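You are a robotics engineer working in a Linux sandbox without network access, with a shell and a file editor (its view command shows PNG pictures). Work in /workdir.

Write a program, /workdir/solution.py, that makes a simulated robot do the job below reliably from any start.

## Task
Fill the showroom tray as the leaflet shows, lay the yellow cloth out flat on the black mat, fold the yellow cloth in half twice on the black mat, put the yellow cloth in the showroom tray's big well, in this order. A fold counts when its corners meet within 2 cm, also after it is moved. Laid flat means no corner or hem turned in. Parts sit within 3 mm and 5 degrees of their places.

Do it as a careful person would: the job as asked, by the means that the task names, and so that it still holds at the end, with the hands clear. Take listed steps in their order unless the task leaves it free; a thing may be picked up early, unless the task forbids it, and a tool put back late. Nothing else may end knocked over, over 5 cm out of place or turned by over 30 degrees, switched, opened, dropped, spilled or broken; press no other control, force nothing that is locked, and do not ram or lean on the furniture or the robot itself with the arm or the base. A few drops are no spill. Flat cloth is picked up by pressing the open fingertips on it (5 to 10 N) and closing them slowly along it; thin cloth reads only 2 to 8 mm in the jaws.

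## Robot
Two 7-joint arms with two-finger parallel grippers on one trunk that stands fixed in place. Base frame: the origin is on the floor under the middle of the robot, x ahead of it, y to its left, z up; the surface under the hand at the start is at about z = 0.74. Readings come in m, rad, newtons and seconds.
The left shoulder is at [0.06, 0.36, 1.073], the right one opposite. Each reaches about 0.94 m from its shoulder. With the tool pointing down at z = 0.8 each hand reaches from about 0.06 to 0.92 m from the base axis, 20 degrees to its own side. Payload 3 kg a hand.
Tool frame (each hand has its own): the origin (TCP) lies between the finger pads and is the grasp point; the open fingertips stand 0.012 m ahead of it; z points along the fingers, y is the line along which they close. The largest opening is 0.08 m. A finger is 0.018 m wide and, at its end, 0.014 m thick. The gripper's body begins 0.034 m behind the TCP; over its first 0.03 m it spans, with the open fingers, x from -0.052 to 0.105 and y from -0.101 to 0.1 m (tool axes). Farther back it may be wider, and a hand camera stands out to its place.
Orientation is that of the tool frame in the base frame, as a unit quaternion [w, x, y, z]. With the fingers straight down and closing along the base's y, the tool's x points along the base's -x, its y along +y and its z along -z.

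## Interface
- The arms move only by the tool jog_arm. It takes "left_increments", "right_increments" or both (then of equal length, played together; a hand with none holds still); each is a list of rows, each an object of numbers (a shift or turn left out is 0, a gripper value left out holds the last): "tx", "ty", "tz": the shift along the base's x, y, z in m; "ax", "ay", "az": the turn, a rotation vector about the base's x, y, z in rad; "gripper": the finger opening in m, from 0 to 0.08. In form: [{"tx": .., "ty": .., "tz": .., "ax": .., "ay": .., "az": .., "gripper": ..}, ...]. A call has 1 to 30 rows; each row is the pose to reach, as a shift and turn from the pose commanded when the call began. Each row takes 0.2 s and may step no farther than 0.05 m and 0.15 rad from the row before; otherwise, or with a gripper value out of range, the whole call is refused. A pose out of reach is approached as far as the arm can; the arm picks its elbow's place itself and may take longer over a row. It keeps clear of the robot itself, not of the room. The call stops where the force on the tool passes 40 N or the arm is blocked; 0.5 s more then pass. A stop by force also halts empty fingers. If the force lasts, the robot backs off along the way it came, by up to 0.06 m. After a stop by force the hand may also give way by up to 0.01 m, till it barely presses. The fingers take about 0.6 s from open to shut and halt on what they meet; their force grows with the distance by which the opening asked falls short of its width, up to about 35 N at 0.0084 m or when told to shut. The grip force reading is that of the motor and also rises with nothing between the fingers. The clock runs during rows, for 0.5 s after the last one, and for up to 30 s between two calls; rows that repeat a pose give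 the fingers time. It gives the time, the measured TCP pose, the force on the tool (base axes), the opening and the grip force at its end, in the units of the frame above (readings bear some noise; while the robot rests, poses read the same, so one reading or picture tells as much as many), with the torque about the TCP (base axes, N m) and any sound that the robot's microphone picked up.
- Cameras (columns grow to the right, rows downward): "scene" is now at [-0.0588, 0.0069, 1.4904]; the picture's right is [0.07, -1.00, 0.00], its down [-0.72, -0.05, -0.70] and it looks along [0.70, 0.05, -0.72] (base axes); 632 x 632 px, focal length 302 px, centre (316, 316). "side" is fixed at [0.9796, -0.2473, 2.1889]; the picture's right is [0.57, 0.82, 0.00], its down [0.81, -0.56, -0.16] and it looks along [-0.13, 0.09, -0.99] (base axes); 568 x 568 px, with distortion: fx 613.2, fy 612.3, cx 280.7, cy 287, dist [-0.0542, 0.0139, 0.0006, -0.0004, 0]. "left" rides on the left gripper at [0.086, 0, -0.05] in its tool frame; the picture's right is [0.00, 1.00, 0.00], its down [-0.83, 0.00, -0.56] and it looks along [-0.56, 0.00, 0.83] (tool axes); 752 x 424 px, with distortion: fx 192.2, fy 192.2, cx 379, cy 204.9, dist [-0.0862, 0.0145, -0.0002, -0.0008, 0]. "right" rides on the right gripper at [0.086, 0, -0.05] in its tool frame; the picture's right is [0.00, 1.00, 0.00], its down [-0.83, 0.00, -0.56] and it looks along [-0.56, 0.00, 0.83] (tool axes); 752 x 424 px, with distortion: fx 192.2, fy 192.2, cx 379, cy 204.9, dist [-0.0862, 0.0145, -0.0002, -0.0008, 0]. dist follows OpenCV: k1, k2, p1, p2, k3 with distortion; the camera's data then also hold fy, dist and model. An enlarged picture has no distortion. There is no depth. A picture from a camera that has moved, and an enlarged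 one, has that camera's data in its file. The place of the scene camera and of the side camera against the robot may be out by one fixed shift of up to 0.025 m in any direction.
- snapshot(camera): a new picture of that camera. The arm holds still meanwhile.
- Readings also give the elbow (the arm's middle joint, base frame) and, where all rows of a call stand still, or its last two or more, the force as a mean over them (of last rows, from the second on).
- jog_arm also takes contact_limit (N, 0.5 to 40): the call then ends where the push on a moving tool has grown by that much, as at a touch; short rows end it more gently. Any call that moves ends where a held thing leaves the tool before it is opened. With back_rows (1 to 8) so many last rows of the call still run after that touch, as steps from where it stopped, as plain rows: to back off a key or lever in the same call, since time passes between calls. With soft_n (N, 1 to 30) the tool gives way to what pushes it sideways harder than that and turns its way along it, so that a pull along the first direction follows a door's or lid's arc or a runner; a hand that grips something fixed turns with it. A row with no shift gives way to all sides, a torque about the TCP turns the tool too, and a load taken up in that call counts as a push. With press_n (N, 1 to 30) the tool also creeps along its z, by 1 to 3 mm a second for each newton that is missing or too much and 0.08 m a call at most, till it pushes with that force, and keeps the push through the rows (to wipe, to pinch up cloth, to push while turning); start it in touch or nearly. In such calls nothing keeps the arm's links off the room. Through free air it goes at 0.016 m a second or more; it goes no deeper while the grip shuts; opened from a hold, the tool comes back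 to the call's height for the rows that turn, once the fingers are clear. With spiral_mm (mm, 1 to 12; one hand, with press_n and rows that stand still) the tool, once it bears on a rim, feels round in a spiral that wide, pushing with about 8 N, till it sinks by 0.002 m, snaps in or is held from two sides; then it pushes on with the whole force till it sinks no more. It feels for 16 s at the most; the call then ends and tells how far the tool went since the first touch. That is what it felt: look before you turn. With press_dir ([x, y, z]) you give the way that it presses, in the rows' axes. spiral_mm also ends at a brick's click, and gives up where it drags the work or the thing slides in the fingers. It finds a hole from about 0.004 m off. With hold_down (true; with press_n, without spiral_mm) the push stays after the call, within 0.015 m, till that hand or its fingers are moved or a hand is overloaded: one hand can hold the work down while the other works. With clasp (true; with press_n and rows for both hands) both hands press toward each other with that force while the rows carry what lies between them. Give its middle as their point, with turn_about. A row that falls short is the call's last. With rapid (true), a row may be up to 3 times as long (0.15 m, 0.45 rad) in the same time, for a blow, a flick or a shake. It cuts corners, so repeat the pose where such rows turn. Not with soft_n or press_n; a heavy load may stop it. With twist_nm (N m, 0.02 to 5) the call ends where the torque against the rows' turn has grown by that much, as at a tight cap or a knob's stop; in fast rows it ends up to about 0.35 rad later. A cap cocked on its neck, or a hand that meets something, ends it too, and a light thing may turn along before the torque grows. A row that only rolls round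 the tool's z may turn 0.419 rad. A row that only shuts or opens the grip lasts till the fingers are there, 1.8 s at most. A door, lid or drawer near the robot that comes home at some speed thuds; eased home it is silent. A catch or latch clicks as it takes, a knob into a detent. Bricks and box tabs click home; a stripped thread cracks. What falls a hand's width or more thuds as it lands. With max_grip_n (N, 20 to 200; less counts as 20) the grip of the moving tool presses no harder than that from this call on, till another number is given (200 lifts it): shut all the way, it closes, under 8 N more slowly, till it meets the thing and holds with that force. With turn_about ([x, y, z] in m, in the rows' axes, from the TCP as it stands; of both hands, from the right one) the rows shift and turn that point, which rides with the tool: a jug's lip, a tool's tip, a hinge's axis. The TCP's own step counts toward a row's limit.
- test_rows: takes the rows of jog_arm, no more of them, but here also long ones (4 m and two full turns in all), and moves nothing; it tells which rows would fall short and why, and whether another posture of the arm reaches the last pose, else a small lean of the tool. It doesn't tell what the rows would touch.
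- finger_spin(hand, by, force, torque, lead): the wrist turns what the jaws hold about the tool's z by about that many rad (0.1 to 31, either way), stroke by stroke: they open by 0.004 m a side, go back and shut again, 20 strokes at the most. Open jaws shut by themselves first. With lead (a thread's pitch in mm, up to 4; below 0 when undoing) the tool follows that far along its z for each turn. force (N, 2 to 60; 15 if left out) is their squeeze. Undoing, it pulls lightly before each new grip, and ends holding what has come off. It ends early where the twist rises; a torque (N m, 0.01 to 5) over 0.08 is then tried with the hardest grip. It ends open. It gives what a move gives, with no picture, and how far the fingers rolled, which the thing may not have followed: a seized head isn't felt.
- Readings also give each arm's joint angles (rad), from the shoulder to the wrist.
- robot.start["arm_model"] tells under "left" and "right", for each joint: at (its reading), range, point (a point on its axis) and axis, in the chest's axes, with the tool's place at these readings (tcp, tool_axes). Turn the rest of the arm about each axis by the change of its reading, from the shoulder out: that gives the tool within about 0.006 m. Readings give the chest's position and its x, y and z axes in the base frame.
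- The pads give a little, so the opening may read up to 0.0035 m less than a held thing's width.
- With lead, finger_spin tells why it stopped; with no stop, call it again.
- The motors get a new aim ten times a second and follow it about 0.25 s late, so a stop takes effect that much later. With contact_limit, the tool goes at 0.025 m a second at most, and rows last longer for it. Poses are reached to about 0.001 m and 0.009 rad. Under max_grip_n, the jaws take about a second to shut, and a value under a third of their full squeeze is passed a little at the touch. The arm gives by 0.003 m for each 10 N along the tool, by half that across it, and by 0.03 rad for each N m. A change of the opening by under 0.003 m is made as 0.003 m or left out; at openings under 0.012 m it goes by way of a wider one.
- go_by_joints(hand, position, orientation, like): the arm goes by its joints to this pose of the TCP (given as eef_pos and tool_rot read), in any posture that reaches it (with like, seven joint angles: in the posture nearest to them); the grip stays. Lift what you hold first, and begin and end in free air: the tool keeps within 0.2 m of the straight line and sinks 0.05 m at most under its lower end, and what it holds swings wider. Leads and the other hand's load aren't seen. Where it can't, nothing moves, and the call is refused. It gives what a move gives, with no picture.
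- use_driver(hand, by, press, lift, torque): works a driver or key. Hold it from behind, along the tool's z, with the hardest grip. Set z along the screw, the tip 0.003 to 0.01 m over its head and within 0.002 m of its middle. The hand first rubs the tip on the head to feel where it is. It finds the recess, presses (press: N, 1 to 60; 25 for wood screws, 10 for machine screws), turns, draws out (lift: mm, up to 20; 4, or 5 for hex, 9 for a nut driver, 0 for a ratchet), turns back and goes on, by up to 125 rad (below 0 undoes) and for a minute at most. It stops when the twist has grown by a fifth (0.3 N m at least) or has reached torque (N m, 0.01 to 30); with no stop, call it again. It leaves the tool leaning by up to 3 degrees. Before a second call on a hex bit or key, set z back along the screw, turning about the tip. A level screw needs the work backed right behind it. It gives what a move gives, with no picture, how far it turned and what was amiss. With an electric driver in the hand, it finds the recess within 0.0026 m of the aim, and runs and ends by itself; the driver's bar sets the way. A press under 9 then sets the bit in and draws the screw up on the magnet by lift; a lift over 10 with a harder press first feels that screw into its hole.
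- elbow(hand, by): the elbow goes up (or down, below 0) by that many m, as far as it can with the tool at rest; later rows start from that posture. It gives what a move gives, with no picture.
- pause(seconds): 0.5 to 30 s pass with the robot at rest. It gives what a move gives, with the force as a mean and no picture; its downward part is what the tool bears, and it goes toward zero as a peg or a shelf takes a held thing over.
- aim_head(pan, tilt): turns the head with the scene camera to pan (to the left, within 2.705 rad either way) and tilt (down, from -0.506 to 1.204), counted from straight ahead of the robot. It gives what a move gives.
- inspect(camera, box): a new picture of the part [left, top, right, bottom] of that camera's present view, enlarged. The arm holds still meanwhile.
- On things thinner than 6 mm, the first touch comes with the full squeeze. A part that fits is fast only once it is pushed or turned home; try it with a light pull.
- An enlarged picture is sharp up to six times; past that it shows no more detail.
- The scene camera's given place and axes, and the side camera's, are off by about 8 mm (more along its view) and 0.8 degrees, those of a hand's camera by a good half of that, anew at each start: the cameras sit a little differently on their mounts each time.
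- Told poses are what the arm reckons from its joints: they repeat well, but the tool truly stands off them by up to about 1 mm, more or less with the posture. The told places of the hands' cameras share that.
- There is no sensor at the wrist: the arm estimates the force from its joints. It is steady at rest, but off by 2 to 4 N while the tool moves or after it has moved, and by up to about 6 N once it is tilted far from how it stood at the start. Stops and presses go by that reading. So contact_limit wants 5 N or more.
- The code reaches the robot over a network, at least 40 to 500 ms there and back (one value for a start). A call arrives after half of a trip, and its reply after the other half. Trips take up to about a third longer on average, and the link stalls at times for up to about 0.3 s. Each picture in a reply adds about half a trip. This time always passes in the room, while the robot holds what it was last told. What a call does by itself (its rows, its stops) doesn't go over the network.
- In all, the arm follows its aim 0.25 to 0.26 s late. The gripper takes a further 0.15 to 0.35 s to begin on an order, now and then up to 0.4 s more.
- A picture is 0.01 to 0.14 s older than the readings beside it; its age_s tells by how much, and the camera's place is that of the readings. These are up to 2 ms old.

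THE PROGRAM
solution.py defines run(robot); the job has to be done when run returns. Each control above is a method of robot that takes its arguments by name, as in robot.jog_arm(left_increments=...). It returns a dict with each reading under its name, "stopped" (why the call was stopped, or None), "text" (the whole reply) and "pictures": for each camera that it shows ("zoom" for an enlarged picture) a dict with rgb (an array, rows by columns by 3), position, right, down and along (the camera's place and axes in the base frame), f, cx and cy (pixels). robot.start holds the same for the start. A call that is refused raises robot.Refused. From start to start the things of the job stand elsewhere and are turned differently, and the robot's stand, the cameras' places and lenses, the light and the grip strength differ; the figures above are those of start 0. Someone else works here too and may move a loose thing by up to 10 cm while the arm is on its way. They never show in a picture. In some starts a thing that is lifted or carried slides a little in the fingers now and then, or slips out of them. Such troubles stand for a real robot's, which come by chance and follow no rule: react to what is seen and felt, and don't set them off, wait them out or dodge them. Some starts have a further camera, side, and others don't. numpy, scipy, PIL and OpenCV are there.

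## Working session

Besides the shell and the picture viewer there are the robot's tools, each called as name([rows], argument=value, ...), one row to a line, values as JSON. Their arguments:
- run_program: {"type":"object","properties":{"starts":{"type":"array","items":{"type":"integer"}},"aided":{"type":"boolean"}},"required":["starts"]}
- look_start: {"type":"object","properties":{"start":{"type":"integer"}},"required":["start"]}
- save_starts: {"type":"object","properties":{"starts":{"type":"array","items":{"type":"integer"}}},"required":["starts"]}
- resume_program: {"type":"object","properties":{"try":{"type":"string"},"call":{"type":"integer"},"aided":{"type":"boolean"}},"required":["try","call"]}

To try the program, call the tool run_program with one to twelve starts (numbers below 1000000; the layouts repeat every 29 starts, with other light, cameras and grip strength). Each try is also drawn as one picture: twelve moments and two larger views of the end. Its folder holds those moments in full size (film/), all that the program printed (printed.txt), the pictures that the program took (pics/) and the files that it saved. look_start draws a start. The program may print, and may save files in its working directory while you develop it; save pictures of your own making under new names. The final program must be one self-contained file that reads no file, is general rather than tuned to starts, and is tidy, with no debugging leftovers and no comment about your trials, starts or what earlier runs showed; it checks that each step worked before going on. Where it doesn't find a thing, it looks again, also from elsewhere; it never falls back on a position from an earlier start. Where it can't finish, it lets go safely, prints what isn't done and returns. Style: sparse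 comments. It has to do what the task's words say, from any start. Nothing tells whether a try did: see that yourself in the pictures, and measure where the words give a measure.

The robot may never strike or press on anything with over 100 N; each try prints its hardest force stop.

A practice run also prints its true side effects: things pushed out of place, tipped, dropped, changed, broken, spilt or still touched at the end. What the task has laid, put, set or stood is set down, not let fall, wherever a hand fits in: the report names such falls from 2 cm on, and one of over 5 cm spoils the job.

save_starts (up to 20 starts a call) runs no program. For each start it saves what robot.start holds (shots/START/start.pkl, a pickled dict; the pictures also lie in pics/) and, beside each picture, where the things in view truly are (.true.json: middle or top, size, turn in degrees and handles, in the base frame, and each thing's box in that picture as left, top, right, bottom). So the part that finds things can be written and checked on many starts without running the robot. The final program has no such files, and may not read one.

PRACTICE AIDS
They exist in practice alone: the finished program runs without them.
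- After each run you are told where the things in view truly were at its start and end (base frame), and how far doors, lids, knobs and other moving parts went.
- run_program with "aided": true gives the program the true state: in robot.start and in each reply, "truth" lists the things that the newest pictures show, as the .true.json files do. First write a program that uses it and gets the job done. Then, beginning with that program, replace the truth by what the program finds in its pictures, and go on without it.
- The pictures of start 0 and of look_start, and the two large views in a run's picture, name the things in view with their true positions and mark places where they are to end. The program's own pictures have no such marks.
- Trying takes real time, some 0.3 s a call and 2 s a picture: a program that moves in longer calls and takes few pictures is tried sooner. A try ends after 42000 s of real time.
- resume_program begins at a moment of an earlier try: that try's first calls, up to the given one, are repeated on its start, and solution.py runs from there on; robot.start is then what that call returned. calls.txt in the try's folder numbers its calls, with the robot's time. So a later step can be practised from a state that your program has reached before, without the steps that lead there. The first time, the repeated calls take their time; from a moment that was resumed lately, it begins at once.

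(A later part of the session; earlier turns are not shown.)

View /workdir/tmp/m1.png

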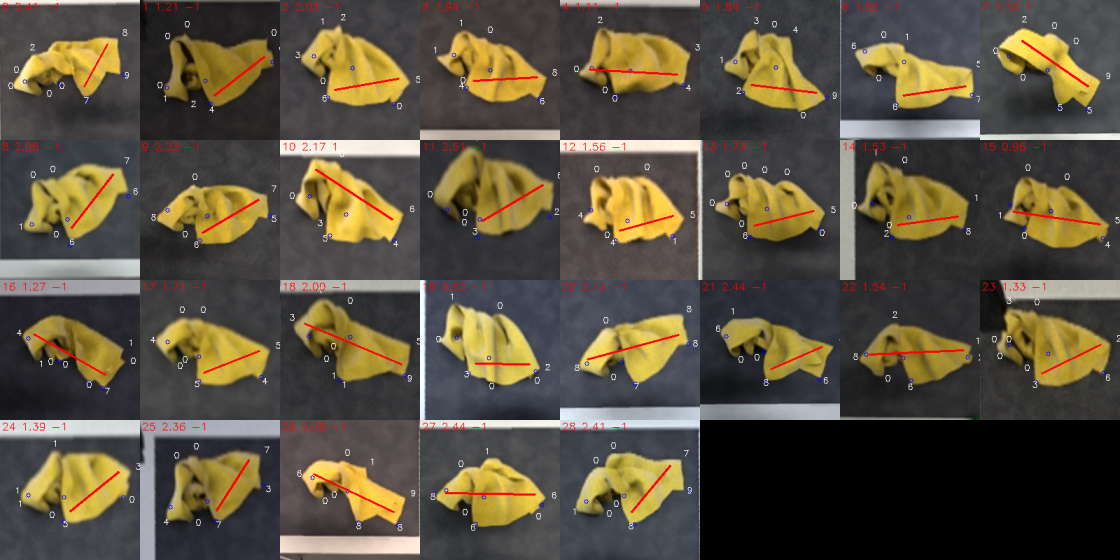

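run_program(starts=[100,101,102,103,104,105], aided=true)

```text
start 100: the program ran to its end; ended at 487 s after 287 calls; force stops 0; side effects: none; picture: runs/045_start100/film.png
truly, at the start (base frame, m): small cleaner bottle middle [0.728, -0.032, 0.78], turned 70.0 degrees; round watch charger middle [0.652, 0.029, 0.746], turned 143.0 degrees; green watch head middle [0.772, -0.157, 0.745], turned -107.0 degrees; green strap pack middle [0.622, -0.032, 0.772], turned -97.0 degrees; round watch charger middle [0.702, -0.098, 0.746], turned -140.0 degrees; purple watch head middle [0.859, -0.155, 0.745], turned -162.0 degrees; purple strap pack middle [0.55, -0.029, 0.772], turned -80.0 degrees; round watch charger middle [0.6, -0.19, 0.746], turned 139.0 degrees; orange watch head middle [0.83, -0.012, 0.745], turned 32.0 degrees; orange strap pack middle [0.844, -0.074, 0.772], turned -45.0 degrees; round watch charger middle [0.622, -0.125, 0.746], turned 53.0 degrees; red watch head middle [0.695, -0.198, 0.745], turned -59.0 degrees; red strap pack middle [0.557, -0.1, 0.772], turned 92.0 degrees; yellow cloth middle [0.744, 0.268, 0.759], its own corners [[0.758, 0.366, 0.743], [0.746, 0.276, 0.742], [0.699, 0.153, 0.743], [0.683, 0.314, 0.746]], 27% lying open; black mat top [0.73, 0.24, 0.742], turned -90.0 degrees; showroom tray's big well top [0.638, -0.335, 0.748], turned -90.0 degrees
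truly, at the end (base frame, m): small cleaner bottle middle [0.847, -0.475, 0.788], turned 64.0 degrees; round watch charger middle [0.848, -0.324, 0.754], turned -172.0 degrees; green watch head middle [0.77, -0.282, 0.753], turned -90.0 degrees; green strap pack middle [0.573, -0.47, 0.78], turned -90.0 degrees; round watch charger middle [0.848, -0.274, 0.754], turned 56.0 degrees; purple watch head middle [0.77, -0.344, 0.753], turned -89.0 degrees; purple strap pack middle [0.617, -0.47, 0.78], turned -90.0 degrees; round watch charger middle [0.848, -0.374, 0.754], turned 110.0 degrees; orange watch head middle [0.77, -0.406, 0.753], turned -90.0 degrees; orange strap pack middle [0.662, -0.471, 0.78], turned 90.0 degrees; round watch charger middle [0.848, -0.424, 0.754], turned -143.0 degrees; red watch head middle [0.77, -0.469, 0.753], turned -90.0 degrees; red strap pack middle [0.706, -0.471, 0.78], turned 90.0 degrees; yellow cloth middle [0.744, 0.268, 0.759], its own corners [[0.758, 0.366, 0.743], [0.746, 0.276, 0.742], [0.699, 0.153, 0.743], [0.683, 0.314, 0.746]], 27% lying open; black mat top [0.73, 0.24, 0.742], turned -90.0 degrees; showroom tray's big well top [0.638, -0.335, 0.748], turned -90.0 degrees
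Trouble('the tray was lost from sight')

start 101: the program ran to its end; ended at 1131 s after 533 calls; force stops 0; side effects: none; picture: runs/045_start101/film.png
truly, at the start (base frame, m): small cleaner bottle middle [0.621, -0.054, 0.78], turned 127.0 degrees; round watch charger middle [0.776, -0.05, 0.746], turned -115.0 degrees; green watch head middle [0.676, -0.255, 0.745], turned -96.0 degrees; green strap pack middle [0.536, -0.237, 0.772], turned -166.0 degrees; round watch charger middle [0.689, -0.026, 0.746], turned -85.0 degrees; purple watch head middle [0.82, -0.216, 0.745], turned 52.0 degrees; purple strap pack middle [0.69, -0.082, 0.772], turned 6.0 degrees; round watch charger middle [0.747, -0.227, 0.746], turned 96.0 degrees; orange watch head middle [0.67, -0.164, 0.745], turned -96.0 degrees; orange strap pack middle [0.849, -0.054, 0.772], turned 22.0 degrees; round watch charger middle [0.856, -0.138, 0.746], turned -130.0 degrees; red watch head middle [0.564, -0.166, 0.745], turned -177.0 degrees; red strap pack middle [0.582, -0.116, 0.772], turned -7.0 degrees; yellow cloth middle [0.736, 0.245, 0.759], its own corners [[0.75, 0.33, 0.743], [0.72, 0.248, 0.743], [0.691, 0.119, 0.743], [0.673, 0.286, 0.75]], 27% lying open; black mat top [0.73, 0.19, 0.742], turned -90.0 degrees; showroom tray's big well top [0.638, -0.385, 0.748], turned -90.0 degrees
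truly, at the end (base frame, m): small cleaner bottle middle [0.848, -0.525, 0.788], turned 128.0 degrees; round watch charger middle [0.848, -0.475, 0.754], turned -145.0 degrees; green watch head middle [0.77, -0.332, 0.753], turned -90.0 degrees; green strap pack middle [0.573, -0.52, 0.78], turned -90.0 degrees; round watch charger middle [0.848, -0.375, 0.754], turned -25.0 degrees; purple watch head middle [0.769, -0.394, 0.753], turned -90.0 degrees; purple strap pack middle [0.618, -0.52, 0.78], turned -90.0 degrees; round watch charger middle [0.848, -0.324, 0.754], turned 107.0 degrees; orange watch head middle [0.77, -0.455, 0.753], turned -90.0 degrees; orange strap pack middle [0.662, -0.519, 0.78], turned 90.0 degrees; round watch charger middle [0.848, -0.425, 0.754], turned 155.0 degrees; red watch head middle [0.77, -0.518, 0.753], turned -90.0 degrees; red strap pack middle [0.707, -0.52, 0.78], turned -90.0 degrees; yellow cloth middle [0.605, -0.029, 0.747], its own corners [[0.723, -0.037, 0.747], [0.68, -0.119, 0.743], [0.695, 0.009, 0.742], [0.587, 0.109, 0.76]], 39% lying open; black mat top [0.73, 0.19, 0.742], turned -90.0 degrees; showroom tray's big well top [0.638, -0.385, 0.748], turned -90.0 degrees
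Trouble('limit')

start 102: the program ran to its end; ended at 1038 s after 502 calls; force stops 3, the hardest at 52 N; side effects: none; picture: runs/045_start102/film.png
truly, at the start (base frame, m): small cleaner bottle middle [0.631, 0.114, 0.78], turned -155.0 degrees; round watch charger middle [0.526, -0.002, 0.746], turned 114.0 degrees; green watch head middle [0.729, -0.092, 0.745], turned -85.0 degrees; green strap pack middle [0.642, -0.013, 0.772], turned 122.0 degrees; round watch charger middle [0.72, 0.128, 0.746], turned 61.0 degrees; purple watch head middle [0.832, 0.003, 0.745], turned -72.0 degrees; purple strap pack middle [0.771, 0.07, 0.772], turned 1.0 degrees; round watch charger middle [0.609, 0.054, 0.746], turned -53.0 degrees; orange watch head middle [0.648, -0.088, 0.745], turned 81.0 degrees; orange strap pack middle [0.858, 0.112, 0.772], turned 80.0 degrees; round watch charger middle [0.729, -0.012, 0.746], turned 17.0 degrees; red watch head middle [0.683, 0.05, 0.745], turned 167.0 degrees; red strap pack middle [0.788, -0.076, 0.772], turned 166.0 degrees; yellow cloth middle [0.728, 0.35, 0.76], its own corners [[0.74, 0.44, 0.743], [0.725, 0.348, 0.742], [0.663, 0.23, 0.743], [0.685, 0.408, 0.747]], 27% lying open; black mat top [0.73, 0.34, 0.742], turned -90.0 degrees; showroom tray's big well top [0.638, -0.235, 0.748], turned -90.0 degrees
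truly, at the end (base frame, m): small cleaner bottle middle [0.848, -0.374, 0.788], turned -155.0 degrees; round watch charger middle [0.847, -0.175, 0.754], turned 115.0 degrees; green watch head middle [0.77, -0.182, 0.753], turned -90.0 degrees; green strap pack middle [0.574, -0.371, 0.78], turned 90.0 degrees; round watch charger middle [0.848, -0.224, 0.754], turned 13.0 degrees; purple watch head middle [0.77, -0.245, 0.753], turned -90.0 degrees; purple strap pack middle [0.618, -0.37, 0.78], turned -90.0 degrees; round watch charger middle [0.848, -0.275, 0.754], turned -99.0 degrees; orange watch head middle [0.771, -0.306, 0.753], turned -90.0 degrees; orange strap pack middle [0.662, -0.371, 0.78], turned 90.0 degrees; round watch charger middle [0.848, -0.326, 0.754], turned 17.0 degrees; red watch head middle [0.77, -0.368, 0.753], turned -90.0 degrees; red strap pack middle [0.706, -0.37, 0.78], turned 90.0 degrees; yellow cloth middle [0.697, 0.311, 0.745], its own corners [[0.833, 0.175, 0.743], [0.562, 0.183, 0.747], [0.565, 0.445, 0.755], [0.801, 0.441, 0.747]], 93% lying open; black mat top [0.73, 0.34, 0.742], turned -90.0 degrees; showroom tray's big well top [0.638, -0.235, 0.748], turned -90.0 degrees
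Trouble('limit')

start 103: the program ran to its end; ended at 399 s after 224 calls; force stops 0; side effects: none; picture: runs/045_start103/film.png
truly, at the start (base frame, m): small cleaner bottle middle [0.596, -0.121, 0.78], turned 139.0 degrees; round watch charger middle [0.568, -0.215, 0.746], turned -52.0 degrees; green watch head middle [0.72, -0.276, 0.745], turned -95.0 degrees; green strap pack middle [0.66, -0.167, 0.772], turned -8.0 degrees; round watch charger middle [0.783, -0.161, 0.746], turned 133.0 degrees; purple watch head middle [0.654, -0.084, 0.745], turned 106.0 degrees; purple strap pack middle [0.716, -0.129, 0.772], turned -176.0 degrees; round watch charger middle [0.868, -0.238, 0.746], turned -79.0 degrees; orange watch head middle [0.863, -0.123, 0.745], turned -88.0 degrees; orange strap pack middle [0.772, -0.086, 0.772], turned 12.0 degrees; round watch charger middle [0.573, -0.302, 0.746], turned -62.0 degrees; red watch head middle [0.646, -0.271, 0.745], turned 135.0 degrees; red strap pack middle [0.71, -0.19, 0.772], turned 80.0 degrees; yellow cloth middle [0.782, 0.144, 0.76], its own corners [[0.809, 0.24, 0.743], [0.756, 0.169, 0.743], [0.695, 0.069, 0.743], [0.708, 0.1, 0.743]], 22% lying open; black mat top [0.73, 0.14, 0.742], turned -90.0 degrees; showroom tray's big well top [0.638, -0.435, 0.748], turned -90.0 degrees
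truly, at the end (base frame, m): small cleaner bottle middle [0.582, -0.49, 0.788], turned 139.0 degrees; round watch charger middle [0.847, -0.474, 0.754], turned -112.0 degrees; green watch head middle [0.715, -0.216, 0.745], turned -95.0 degrees; green strap pack middle [0.66, -0.167, 0.772], turned -8.0 degrees; round watch charger middle [0.848, -0.525, 0.754], turned -31.0 degrees; purple watch head middle [0.753, -0.439, 0.757], turned 68.0 degrees; purple strap pack middle [0.716, -0.129, 0.772], turned -176.0 degrees; round watch charger middle [0.848, -0.425, 0.754], turned -109.0 degrees; orange watch head middle [0.77, -0.506, 0.753], turned -90.0 degrees; orange strap pack middle [0.583, -0.38, 0.78], turned 0.0 degrees; round watch charger middle [0.848, -0.374, 0.754], turned -62.0 degrees; red watch head middle [0.771, -0.569, 0.753], turned -90.0 degrees; red strap pack middle [0.637, -0.435, 0.78], turned 90.0 degrees; yellow cloth middle [0.782, 0.144, 0.76], its own corners [[0.809, 0.24, 0.743], [0.756, 0.169, 0.743], [0.695, 0.069, 0.743], [0.708, 0.1, 0.743]], 22% lying open; black mat top [0.73, 0.14, 0.742], turned -90.0 degrees; showroom tray's big well top [0.638, -0.435, 0.748], turned -90.0 degrees
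Trouble('not found: purple watch head')

start 104: the program ran to its end; ended at 1189 s after 559 calls; force stops 0; side effects: none; picture: runs/045_start104/film.png
truly, at the start (base frame, m): small cleaner bottle middle [0.906, -0.16, 0.78], turned 15.0 degrees; round watch charger middle [0.638, -0.015, 0.746], turned 114.0 degrees; green watch head middle [0.669, -0.243, 0.745], turned -82.0 degrees; green strap pack middle [0.615, -0.084, 0.772], turned -110.0 degrees; round watch charger middle [0.79, -0.057, 0.746], turned -72.0 degrees; purple watch head middle [0.83, -0.139, 0.745], turned -172.0 degrees; purple strap pack middle [0.732, -0.094, 0.772], turned -59.0 degrees; round watch charger middle [0.678, -0.112, 0.746], turned 176.0 degrees; orange watch head middle [0.752, -0.18, 0.745], turned 63.0 degrees; orange strap pack middle [0.901, -0.097, 0.772], turned 146.0 degrees; round watch charger middle [0.559, -0.076, 0.746], turned 95.0 degrees; red watch head middle [0.679, -0.18, 0.745], turned -171.0 degrees; red strap pack middle [0.826, -0.207, 0.772], turned -38.0 degrees; yellow cloth middle [0.728, 0.203, 0.759], its own corners [[0.746, 0.3, 0.743], [0.713, 0.228, 0.743], [0.667, 0.086, 0.743], [0.656, 0.227, 0.747]], 27% lying open; black mat top [0.73, 0.19, 0.742], turned -90.0 degrees; showroom tray's big well top [0.638, -0.385, 0.748], turned -90.0 degrees
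truly, at the end (base frame, m): small cleaner bottle middle [0.848, -0.525, 0.788], turned 0.0 degrees; round watch charger middle [0.847, -0.324, 0.754], turned 156.0 degrees; green watch head middle [0.769, -0.332, 0.753], turned -89.0 degrees; green strap pack middle [0.574, -0.521, 0.78], turned -90.0 degrees; round watch charger middle [0.848, -0.425, 0.754], turned -132.0 degrees; purple watch head middle [0.77, -0.395, 0.753], turned -90.0 degrees; purple strap pack middle [0.618, -0.521, 0.78], turned -90.0 degrees; round watch charger middle [0.848, -0.475, 0.754], turned -49.0 degrees; orange watch head middle [0.77, -0.456, 0.753], turned -90.0 degrees; orange strap pack middle [0.661, -0.52, 0.78], turned 90.0 degrees; round watch charger middle [0.848, -0.375, 0.754], turned 95.0 degrees; red watch head middle [0.77, -0.518, 0.753], turned -91.0 degrees; red strap pack middle [0.706, -0.521, 0.78], turned -90.0 degrees; yellow cloth middle [0.634, 0.162, 0.744], its own corners [[0.69, 0.296, 0.758], [0.697, 0.027, 0.744], [0.695, 0.023, 0.744], [0.682, 0.285, 0.743]], 50% lying open; black mat top [0.73, 0.19, 0.742], turned -90.0 degrees; showroom tray's big well top [0.638, -0.385, 0.748], turned -90.0 degrees
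Trouble('limit')

start 105: the program ran to its end; ended at 1328 s after 632 calls; force stops 1, the hardest at 156 N; side effects: none; picture: runs/045_start105/film.png
truly, at the start (base frame, m): small cleaner bottle middle [0.543, -0.011, 0.78], turned -9.0 degrees; round watch charger middle [0.583, -0.109, 0.746], turned -171.0 degrees; green watch head middle [0.754, -0.189, 0.745], turned -84.0 degrees; green strap pack middle [0.752, -0.136, 0.772], turned -10.0 degrees; round watch charger middle [0.671, -0.198, 0.746], turned 59.0 degrees; purple watch head middle [0.899, -0.163, 0.745], turned -111.0 degrees; purple strap pack middle [0.733, -0.005, 0.772], turned 12.0 degrees; round watch charger middle [0.635, 0.034, 0.746], turned -9.0 degrees; orange watch head middle [0.658, -0.131, 0.745], turned 97.0 degrees; orange strap pack middle [0.802, -0.084, 0.772], turned -3.0 degrees; round watch charger middle [0.873, -0.051, 0.746], turned 94.0 degrees; red watch head middle [0.624, -0.03, 0.745], turned 129.0 degrees; red strap pack middle [0.55, 0.047, 0.773], turned -23.0 degrees; yellow cloth middle [0.774, 0.256, 0.762], its own corners [[0.805, 0.35, 0.743], [0.804, 0.256, 0.743], [0.715, 0.13, 0.743], [0.704, 0.281, 0.761]], 24% lying open; black mat top [0.73, 0.24, 0.742], turned -90.0 degrees; showroom tray's big well top [0.638, -0.335, 0.748], turned -90.0 degrees
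truly, at the end (base frame, m): small cleaner bottle middle [0.847, -0.475, 0.788], turned -8.0 degrees; round watch charger middle [0.848, -0.275, 0.754], turned -171.0 degrees; green watch head middle [0.77, -0.282, 0.753], turned -90.0 degrees; green strap pack middle [0.575, -0.47, 0.78], turned -90.0 degrees; round watch charger middle [0.848, -0.325, 0.754], turned 134.0 degrees; purple watch head middle [0.77, -0.344, 0.753], turned -90.0 degrees; purple strap pack middle [0.617, -0.47, 0.78], turned 90.0 degrees; round watch charger middle [0.848, -0.374, 0.754], turned 141.0 degrees; orange watch head middle [0.77, -0.406, 0.753], turned -90.0 degrees; orange strap pack middle [0.662, -0.471, 0.78], turned -90.0 degrees; round watch charger middle [0.848, -0.425, 0.754], turned 4.0 degrees; red watch head middle [0.771, -0.468, 0.753], turned -90.0 degrees; red strap pack middle [0.705, -0.47, 0.78], turned -90.0 degrees; yellow cloth middle [0.683, 0.218, 0.744], its own corners [[0.824, 0.086, 0.743], [0.778, 0.331, 0.746], [0.558, 0.346, 0.756], [0.553, 0.078, 0.743]], 95% lying open; black mat top [0.73, 0.24, 0.742], turned -90.0 degrees; showroom tray's big well top [0.638, -0.335, 0.748], turned -90.0 degrees
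Trouble('limit')
```

```bash
cd /workdir && cat > dev/b.sh <<'E'
#!/bin/bash
# cloth part of the logs of the last batch
cd /workdir; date; n=${1:-$(ls runs | tail -1 | cut -c1-3)}
for r in runs/${n}_*; do echo "=== $r $(grep -c MOVE $r/log.txt) moves"; if grep -q 'TRAY FILLED' $r/log.txt; then sed -n '/TRAY FILLED/,$p' $r/log.txt; else tail -n 12 $r/log.txt; fi | grep -v 'as much as was asked\|^  File\|^    \|Traceback\| > spread' | cut -c1-170; done
E
chmod +x dev/b.sh; dev/b.sh
```

```text
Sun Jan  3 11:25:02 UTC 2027
=== runs/045_start100 17 moves
<run_path>.Trouble: the tray was lost from sight
=== runs/045_start101 17 moves
549 TRAY FILLED
557 LOOK f0 32% at [730 232] sides [ 53 224  67 247] diag [227 258] dent 7 bulge 46 | open 0.27 gaps [ 87 132 168  89 219  61] top 0.8
557   out of reach 2.13 [0.696  0.2706] [0.7188 0.1328]
557  > move [-0.052 -0.202]
582 LOOK f0 34% at [706  49] sides [ 49 285  17 297] diag [289 296] dent 1 bulge 73 | open 0.31 gaps [ 83 226 180 157 301  76] top 0.788
582   pair 2.47 [0.6659 0.0819] [ 0.6888 -0.0682] -1.0
604   pinched 0.0022 0.002
609   taut 0.146 0.22 0.5 -1
639 LOOK f0 74% at [695  56] sides [245 261 188 208] diag [303 330] dent 22 bulge 29 | open 0.7 gaps [126 261 250 187 284 281] top 0.763
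639   pair 3.08 [0.8035 0.1253] [ 0.717  -0.0832] 1.0
656   pinched 0.002 0.002
662   taut 0.233 0.244 0.85 1
686 LOOK f0 94% at [668  34] sides [250 278 251 269] diag [366 375] dent 7 bulge 4 | open 0.88 gaps [228 263 228 274 359 345] top 0.756
686   pair 4.32 [0.5659 0.1514] [ 0.5715 -0.0845] -1.0
704   pinched 0.0018 0.002
708   taut 0.238 0.244 0.89 -1
731 LOOK f0 82% at [609 156] sides [207 271 207 269] diag [338 343] dent 0 bulge 9 | open 0.78 gaps [221 270 217 268 353 341] top 0.748
731  > move [0.116 0.   ]
749 LOOK f0 105% at [693 156] sides [272 270 268 271] diag [379 385] dent 0 bulge 8 | open 0.98 gaps [268 269 273 267 383 378] top 0.749
749  > fold_once
769   pinched 0.002 0.002
790 LOOK f1 54% at [632 161] sides [137 279 137 275] diag [310 309] dent 5 bulge 8 | open 0.5 gaps [  6 270   3 275 276 269] top 0.753
790  > fold_again
805 LOOK f1 54% at [628 161] sides [140 274 138 276] diag [309 307] dent 4 bulge 9 | open 0.49 gaps [  7 265   5 270 272 263] top 0.754
830   pinched 0.002 0.0022
852 LOOK f2 31% at [624 161] sides [137 175 112 137] diag [194 203] dent 3 bulge 28 | open 0.29 gaps [46  7 58  8 53 51] top 0.77
852   pair 3.06 [0.6465 0.2305] [0.5873 0.0961] -1.0
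875   pinched 0.0022 0.0024
881   taut 0.14 0.164 0.23 -1
910 LOOK f0 31% at [682  11] sides [187 157 136 161] diag [267 174] dent 42 bulge 14 | open 0.29 gaps [ 42 229 126 162 260 124] top 0.783
910   pair 0.79 [0.5766 0.0491] [ 0.6906 -0.0449] -1.0
938   pinched 0.0033 0.0022
944   taut 0.137 0.128 0.25 -1
974 LOOK f0 36% at [686   8] sides [245 121 255  38] diag [236 277] dent 4 bulge 56 | open 0.33 gaps [ 32 162  60 253 193 222] top 0.764
974   pair 0.67 [0.7647 0.0601] [ 0.6753 -0.0433] 1.0
1004   pinched 0.0018 0.0046
1011   taut 0.157 0.156 0.33 -1
1040 LOOK f0 44% at [710  19] sides [174 139 230 169] diag [231 272] dent 19 bulge 28 | open 0.41 gaps [166  54 122 222 152 173] top 0.767
1040   pair 1.18 [0.5853 0.0492] [ 0.723  -0.0499] -1.0
1065   pinched 0.002 0.0018
1072   taut 0.198 0.172 0.38 -1
1096 LOOK f0 40% at [612 -28] sides [208 156 229 102] diag [197 294] dent 17 bulge 35 | open 0.39 gaps [ 83 122 173 220  52 256] top 0.768
1096   pair 2.41 [0.6681 0.003 ] [ 0.6166 -0.139 ] 1.0
1114   pinched 0.0 0.0022
1130 LOOK f0 40% at [613 -28] sides [191 159 213 110] diag [195 277] dent 9 bulge 31 | open 0.39 gaps [ 93 129 148 200  54 247] top 0.768
front 0.5088953885507753 mat [0.7289 0.1903 0.7422]
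<run_path>.Trouble: limit
=== runs/045_start102 18 moves
585 TRAY FILLED
591 LOOK f0 31% at [719 340] sides [ 40 223  88 236] diag [228 246] dent 6 bulge 41 | open 0.27 gaps [ 93 133 179  64 224  72] top 0.796
591   out of reach 0.75 [0.6786 0.3417] [0.6986 0.2397]
591  > move [-0.04  -0.305]
621 LOOK f0 37% at [655 104] sides [ 75 284  67 256] diag [252 304] dent 23 bulge 52 | open 0.35 gaps [ 87 228 222 137 314  94] top 0.791
621   pair 1.65 [0.6159 0.1572] [ 0.6468 -0.0255] -1.0
646   pinched 0.0016 0.0026
651   taut 0.184 0.208 0.48 1
676 LOOK f0 70% at [717  60] sides [198 234 237 253] diag [298 352] dent 31 bulge 15 | open 0.67 gaps [233 192 212 251 350 270] top 0.769
676   out of reach 1.38 [0.7078 0.1795] [0.8471 0.0255]
676  > move [-0.038 -0.025]
708 LOOK f0 69% at [684  40] sides [192 239 207 263] diag [297 343] dent 29 bulge 13 | open 0.67 gaps [218 208 188 253 341 267] top 0.769
708  > move [0.06 0.  ]
724 LOOK f0 73% at [707  38] sides [199 249 218 266] diag [295 364] dent 22 bulge 17 | open 0.7 gaps [239 205 198 260 365 262] top 0.767
724   out of reach 2.23 [0.6913 0.1574] [0.8461 0.0072]
724   pair 2.07 [0.5447 0.0704] [ 0.718  -0.0788] -1.0
748   pinched 0.0023 0.0019
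754   taut 0.244 0.172 0.57 -1
778 LOOK f0 73% at [650  17] sides [187 267 228 275] diag [315 365] dent 23 bulge 12 | open 0.71 gaps [126 263 217 268 367 241] top 0.765
778   pair 3.92 [0.7394 0.115 ] [ 0.7145 -0.1118] 1.0
798   pinched 0.0012 0.0019
803   taut 0.231 0.24 0.85 1
829 LOOK f0 86% at [662  32] sides [249 240 235 268] diag [329 370] dent 13 bulge 11 | open 0.81 gaps [228 267 201 216 355 284] top 0.761
829   pair 3.6 [0.5727 0.1602] [ 0.5671 -0.0709] -1.0
861   pinched 0.0025 0.0019
867   taut 0.237 0.24 0.84 -1
894 LOOK f0 77% at [608 299] sides [208 272 205 244] diag [326 335] dent 8 bulge 12 | open 0.72 gaps [225 261 194 269 346 329] top 0.763
894  > move [0.121 0.   ]
   [905.3] stopped in row 8 (left hand): the force on the tool passed its limit at 40 N (the readings are from after the stop); the commanded pose is now the measured one
914 LOOK f0 76% at [610 299] sides [207 272 196 251] diag [325 334] dent 9 bulge 12 | open 0.72 gaps [225 261 194 269 346 329] top 0.763
914  > move [0.12 0.  ]
932 LOOK f0 99% at [694 299] sides [274 266 253 267] diag [363 385] dent 16 bulge 15 | open 0.92 gaps [271 266 242 269 383 357] top 0.763
932   pair 3.45 [0.5834 0.4229] [0.5822 0.1913] -1.0
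954   pinched 0.0023 0.0019
960   taut 0.233 0.236 0.84 -1
984 LOOK f0 78% at [608 305] sides [208 271 185 265] diag [321 342] dent 17 bulge 22 | open 0.74 gaps [225 261 205 269 357 325] top 0.763
984  > move [0.118 0.   ]
   [993.0] stopped in row 7 (left hand): the force on the tool passed its limit at 40 N (the readings are from after the stop); the commanded pose is now the measured one
1001 LOOK f0 77% at [609 305] sides [209 269 182 266] diag [321 341] dent 18 bulge 23 | open 0.75 gaps [227 260 205 268 356 325] top 0.763
1001  > move [0.115 0.   ]
   [1011.0] stopped in row 10 (left hand): the force on the tool passed its limit at 52 N (the readings are from after the stop); the commanded pose is now the measured o
1019 LOOK f0 77% at [610 305] sides [207 269 183 266] diag [320 341] dent 18 bulge 22 | open 0.75 gaps [227 260 205 268 356 325] top 0.763
1019  > move [0.114 0.   ]
1037 LOOK f0 99% at [696 306] sides [274 266 246 269] diag [359 386] dent 18 bulge 19 | open 0.93 gaps [271 262 236 268 381 352] top 0.763
front 0.5086699529221087 mat [0.7287 0.3402 0.7422]
<run_path>.Trouble: limit
=== runs/045_start103 11 moves
<run_path>.Trouble: not found: purple watch head
=== runs/045_start104 18 moves
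636 TRAY FILLED
645 LOOK f0 31% at [721 187] sides [ 64 242  36 249] diag [238 262] dent 3 bulge 53 | open 0.27 gaps [ 79 149 141 116 228  57] top 0.807
645   out of reach 2.78 [0.6808 0.2151] [0.7272 0.0873]
645  > move [-0.043 -0.157]
668 LOOK f0 32% at [705  71] sides [ 62 288  40 279] diag [283 293] dent 7 bulge 59 | open 0.3 gaps [ 67 238  72 230 290 172] top 0.787
668   pair 2.75 [0.6432 0.0601] [ 0.6912 -0.0378] -1.0
691   pinched 0.0024 0.0018
696   taut 0.109 0.248 0.47 -1
   [702.2] right hand out of reach, approached as far as the arm can: row 21 (row 21: the arm is stretched; short by 0.003 m and 0.017 rad)
702   carry failed None 0.0024 0.0018
   [704.8] right hand out of reach, approached as far as the arm can: row 7 (row 7: joint 2, 7 at its end (1 is at the shoulder); short by 0.002 m and 0.105 rad)
   [705.8] right hand out of reach, approached as far as the arm can: row 1 (row 1: joint 4, 7 at its end (1 is at the shoulder); short by 0.012 m and 0.017 rad)
   [706.8] right hand out of reach, approached as far as the arm can: row 1 (row 1: joint 2, 4, 7 at its end (1 is at the shoulder); short by 0.023 m and 0.035 rad)
   [713.2] right hand out of reach, approached as far as the arm can: row 1 (row 1: joint 3, 4 at its end (1 is at the shoulder); short by 0.037 m and 0.0 rad)
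736 LOOK f0 19% at [838 194] sides [147  76 159  72] diag [168 171] dent 13 bulge 27 | open 0.19 gaps [ 77 116 119  41 149  72] top 0.811
736   out of reach 1.18 [0.8036 0.2487] [0.8734 0.1364]
736  > move [-0.16  -0.164]
769 LOOK f0 42% at [728 103] sides [ 85 218 124 214] diag [264 212] dent 15 bulge 62 | open 0.36 gaps [ 81 138 155 209 175 231] top 0.79
769   pair 2.59 [0.7514 0.1888] [0.6243 0.0544] -1.0
789   pinched 0.0024 0.0024
795   taut 0.173 0.236 0.65 1
822 LOOK f0 71% at [696  50] sides [202 249 210 208] diag [298 316] dent 15 bulge 22 | open 0.66 gaps [247 211 177 174 275 291] top 0.768
822   out of reach 2.7 [0.6912 0.1822] [0.8318 0.0134]
822  > move [-0.018 -0.02 ]
851 LOOK f0 80% at [678  41] sides [199 257 218 237] diag [313 333] dent 3 bulge 26 | open 0.75 gaps [258 211 214 202 297 328] top 0.769
851   pair 1.71 [0.5495 0.0749] [ 0.6796 -0.0781] -1.0
878   pinched 0.0 0.0021
905 LOOK f0 78% at [676  40] sides [189 264 207 241] diag [313 328] dent 2 bulge 18 | open 0.74 gaps [264 195 217 195 288 328] top 0.766
905   out of reach 2.14 [0.6818 0.1736] [ 0.8003 -0.0219]
905   pair 1.6 [0.5513 0.0848] [ 0.6742 -0.0831] -1.0
930   pinched 0.0007 0.0024
948 LOOK f0 76% at [676  39] sides [189 264 200 240] diag [315 322] dent 3 bulge 19 | open 0.72 gaps [267 190 213 186 284 322] top 0.763
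948   out of reach 2.84 [0.6841 0.1738] [ 0.7959 -0.0259]
948   pair 2.24 [0.5574 0.0887] [ 0.6738 -0.0869] -1.0
968   pinched 0.0 0.0021
986 LOOK f0 75% at [676  38] sides [188 264 194 241] diag [313 320] dent 7 bulge 21 | open 0.71 gaps [267 164 212 181 263 321] top 0.764
986   out of reach 2.8 [0.6812 0.1716] [ 0.794  -0.0277]
986   pair 2.59 [0.5601 0.0943] [ 0.6696 -0.0846] -1.0
1011   pinched 0.0 0.0024
1030 LOOK f0 71% at [670  34] sides [168 263 192 242] diag [308 310] dent 5 bulge 21 | open 0.67 gaps [265 148 212 177 258 312] top 0.766
1030   pair 2.34 [0.6847 0.1638] [ 0.7748 -0.0449] 1.0
1054   pinched 0.0028 0.0021
1059   taut 0.229 0.232 0.77 1
1084 LOOK f0 89% at [673  37] sides [240 270 225 263] diag [349 357] dent 6 bulge 12 | open 0.82 gaps [265 216 257 200 333 335] top 0.767
1084   pair 2.77 [0.5931 0.1545] [ 0.5768 -0.0692] -1.0
1104   pinched 0.0021 0.0021
1109   taut 0.226 0.24 0.87 1
1130 LOOK f0 81% at [611 162] sides [207 277 208 268] diag [346 339] dent 5 bulge 8 | open 0.76 gaps [268 217 258 224 344 343] top 0.757
1130  > move [0.117 0.   ]
1148 LOOK f0 105% at [695 161] sides [272 273 266 269] diag [388 376] dent 4 bulge 10 | open 0.98 gaps [267 270 258 255 376 367] top 0.757
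1148  > fold_once
1167   pinched 0.0021 0.0021
1188 LOOK f1 55% at [632 160] sides [138 281 137 272] diag [309 309] dent 4 bulge 9 | open 0.5 gaps [269   4 262  20 273 258] top 0.758
front 0.5103409656052966 mat [0.7283 0.1902 0.7423]
<run_path>.Trouble: limit
=== runs/045_start105 20 moves
736 TRAY FILLED
746 LOOK f0 29% at [773 241] sides [ 61 234  44 261] diag [240 264] dent 1 bulge 61 | open 0.24 gaps [ 94 154 152 124 238 105] top 0.813
746   out of reach 3.02 [0.8116 0.349 ] [0.7436 0.1388]
746  > move [-0.093 -0.211]
783 LOOK f0 31% at [752 169] sides [ 61 261  70 255] diag [254 278] dent 15 bulge 43 | open 0.29 gaps [ 68 214  57 217 266 173] top 0.789
783   pair 2.11 [0.788  0.2902] [0.7304 0.0582] -1.0
814   pinched 0.002 0.0022
822   taut 0.312 0.12 0.33 -1
845 LOOK f0 58% at [637  29] sides [ 64 352  21 343] diag [337 362] dent 2 bulge 130 | open 0.56 gaps [243 199 170 209 362  74] top 0.767
845   pair 1.56 [0.7173 0.0562] [ 0.6245 -0.1192] 1.0
868   pinched 0.0086 0.0018
   [871.0] stopped in row 5 (left hand): the held thing left the tool; the commanded pose is now the measured one
871   carry failed stopped in row 5 (left hand): the held thing left the tool; the commanded pose is now the measured one 0.0 0.0018
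894 LOOK f0 26% at [724 -42] sides [118 157  78 157] diag [209 155] dent 9 bulge 30 | open 0.24 gaps [58 49 28 84 78 35] top 0.793
894   out of reach 1.68 [ 0.7934 -0.0092] [ 0.7114 -0.0976]
894  > move [-0.044  0.072]
920 LOOK f0 29% at [688  10] sides [157 157 131 106] diag [218 161] dent 6 bulge 21 | open 0.28 gaps [ 66  82 125 135  77  70] top 0.775
920   pair 2.25 [0.6025 0.0258] [ 0.696  -0.0541] -1.0
   [940.8] stopped in row 6 (right hand): the held thing left the tool; the commanded pose is now the measured one
948   pinched 0.002 0.0022
955   taut 0.145 0.084 0.18 -1
   [960.8] right hand out of reach, approached as far as the arm can: row 21 (row 21: the arm is stretched; short by 0.014 m and 0.087 rad)
961   carry failed None 0.002 0.002
   [963.3] right hand out of reach, approached as far as the arm can: row 7 (row 7: joint 2, 7 at its end (1 is at the shoulder); short by 0.003 m and 0.122 rad)
   [964.3] right hand out of reach, approached as far as the arm can: row 1 (row 1: joint 2, 4 at its end (1 is at the shoulder); short by 0.015 m and 0.035 rad)
   [965.4] right hand out of reach, approached as far as the arm can: row 1 (row 1: joint 2, 4 at its end (1 is at the shoulder); short by 0.021 m and 0.035 rad)
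   [969.1] right hand out of reach, approached as far as the arm can: row 3 (row 3: joint 2, 4 at its end (1 is at the shoulder); short by 0.02 m and 0.0 rad)
   [970.4] right hand out of reach, approached as far as the arm can: row 1 (row 1: joint 2, 4 at its end (1 is at the shoulder); short by 0.035 m and 0.0 rad)
989 LOOK f0 32% at [842 197] sides [146 235  45 207] diag [201 266] dent 12 bulge 24 | open 0.3 gaps [ 37 152 199  19 188  51] top 0.774
989   out of reach 2.13 [0.7514 0.2673] [0.855  0.1311]
989  > move [-0.163 -0.167]
1023 LOOK f0 36% at [691  38] sides [224 133 259  48] diag [284 222] dent 12 bulge 32 | open 0.33 gaps [ 65 159 201  64 188  45] top 0.778
1023   pair 1.48 [0.5989 0.1106] [ 0.702  -0.0274] -1.0
   [1042.9] stopped in row 7 (right hand): the held thing left the tool; the commanded pose is now the measured one
1046   pinched 0.002 0.0026
1052   taut 0.171 0.116 0.19 -1
   [1057.4] right hand out of reach, approached as far as the arm can: row 20 (row 20: the arm is stretched; short by 0.014 m and 0.087 rad)
1057   carry failed None 0.002 0.0026
   [1059.7] right hand out of reach, approached as far as the arm can: row 7 (row 7: joint 2, 7 at its end (1 is at the shoulder); short by 0.002 m and 0.087 rad)
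   [1065.2] stopped in row 10 (right hand): the force on the tool passed its limit at 156 N (the readings are from after the stop); the commanded pose is now the measured
1086 LOOK f0 35% at [740 -55] sides [243 131 245  27] diag [259 243] dent 25 bulge 35 | open 0.34 gaps [ 53 117 220  86 164 130] top 0.783
1086   pair 2.4 [ 0.6324 -0.0193] [ 0.8014 -0.1262] -1.0
1108   pinched 0.0022 0.0018
1115   taut 0.219 0.164 0.45 1
1139 LOOK f0 70% at [686  37] sides [219 253 143 260] diag [300 323] dent 12 bulge 23 | open 0.67 gaps [232 122 257 193 309 264] top 0.775
1139   pair 2.76 [0.7147 0.1483] [ 0.7846 -0.0572] 1.0
1159   pinched 0.002 0.002
1164   taut 0.234 0.212 0.76 1
   [1177.0] right hand out of reach, approached as far as the arm can: row 5 (row 5: the arm is stretched; short by 0.001 m and 0.0 rad)
1188 LOOK f0 88% at [708  46] sides [247 277 204 272] diag [343 366] dent 5 bulge 16 | open 0.82 gaps [243 181 267 231 346 306] top 0.756
1188   pair 3.9 [0.6427 0.1765] [ 0.6041 -0.056 ] -1.0
1212   pinched 0.0018 0.002
1217   taut 0.231 0.236 0.81 -1
1241 LOOK f0 89% at [623 208] sides [244 276 210 275] diag [348 365] dent 6 bulge 22 | open 0.85 gaps [253 184 272 224 349 313] top 0.754
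1241  > move [0.093 0.   ]
1258 LOOK f0 102% at [699 207] sides [271 275 229 269] diag [361 377] dent 2 bulge 25 | open 0.95 gaps [248 222 266 271 371 338] top 0.755
1258   pair 2.69 [0.5951 0.3224] [0.5928 0.0872] -1.0
1278   pinched 0.002 0.0018
1283   taut 0.232 0.232 0.81 1
1308 LOOK f0 90% at [621 215] sides [245 276 206 269] diag [350 357] dent 7 bulge 23 | open 0.84 gaps [252 202 267 223 356 313] top 0.768
1308  > move [0.094 0.   ]
1328 LOOK f0 101% at [685 215] sides [273 274 231 270] diag [362 378] dent 1 bulge 24 | open 0.95 gaps [249 221 268 271 372 339] top 0.756
front 0.5417529042037271 mat [0.7298 0.2406 0.7422]
<run_path>.Trouble: limit
```

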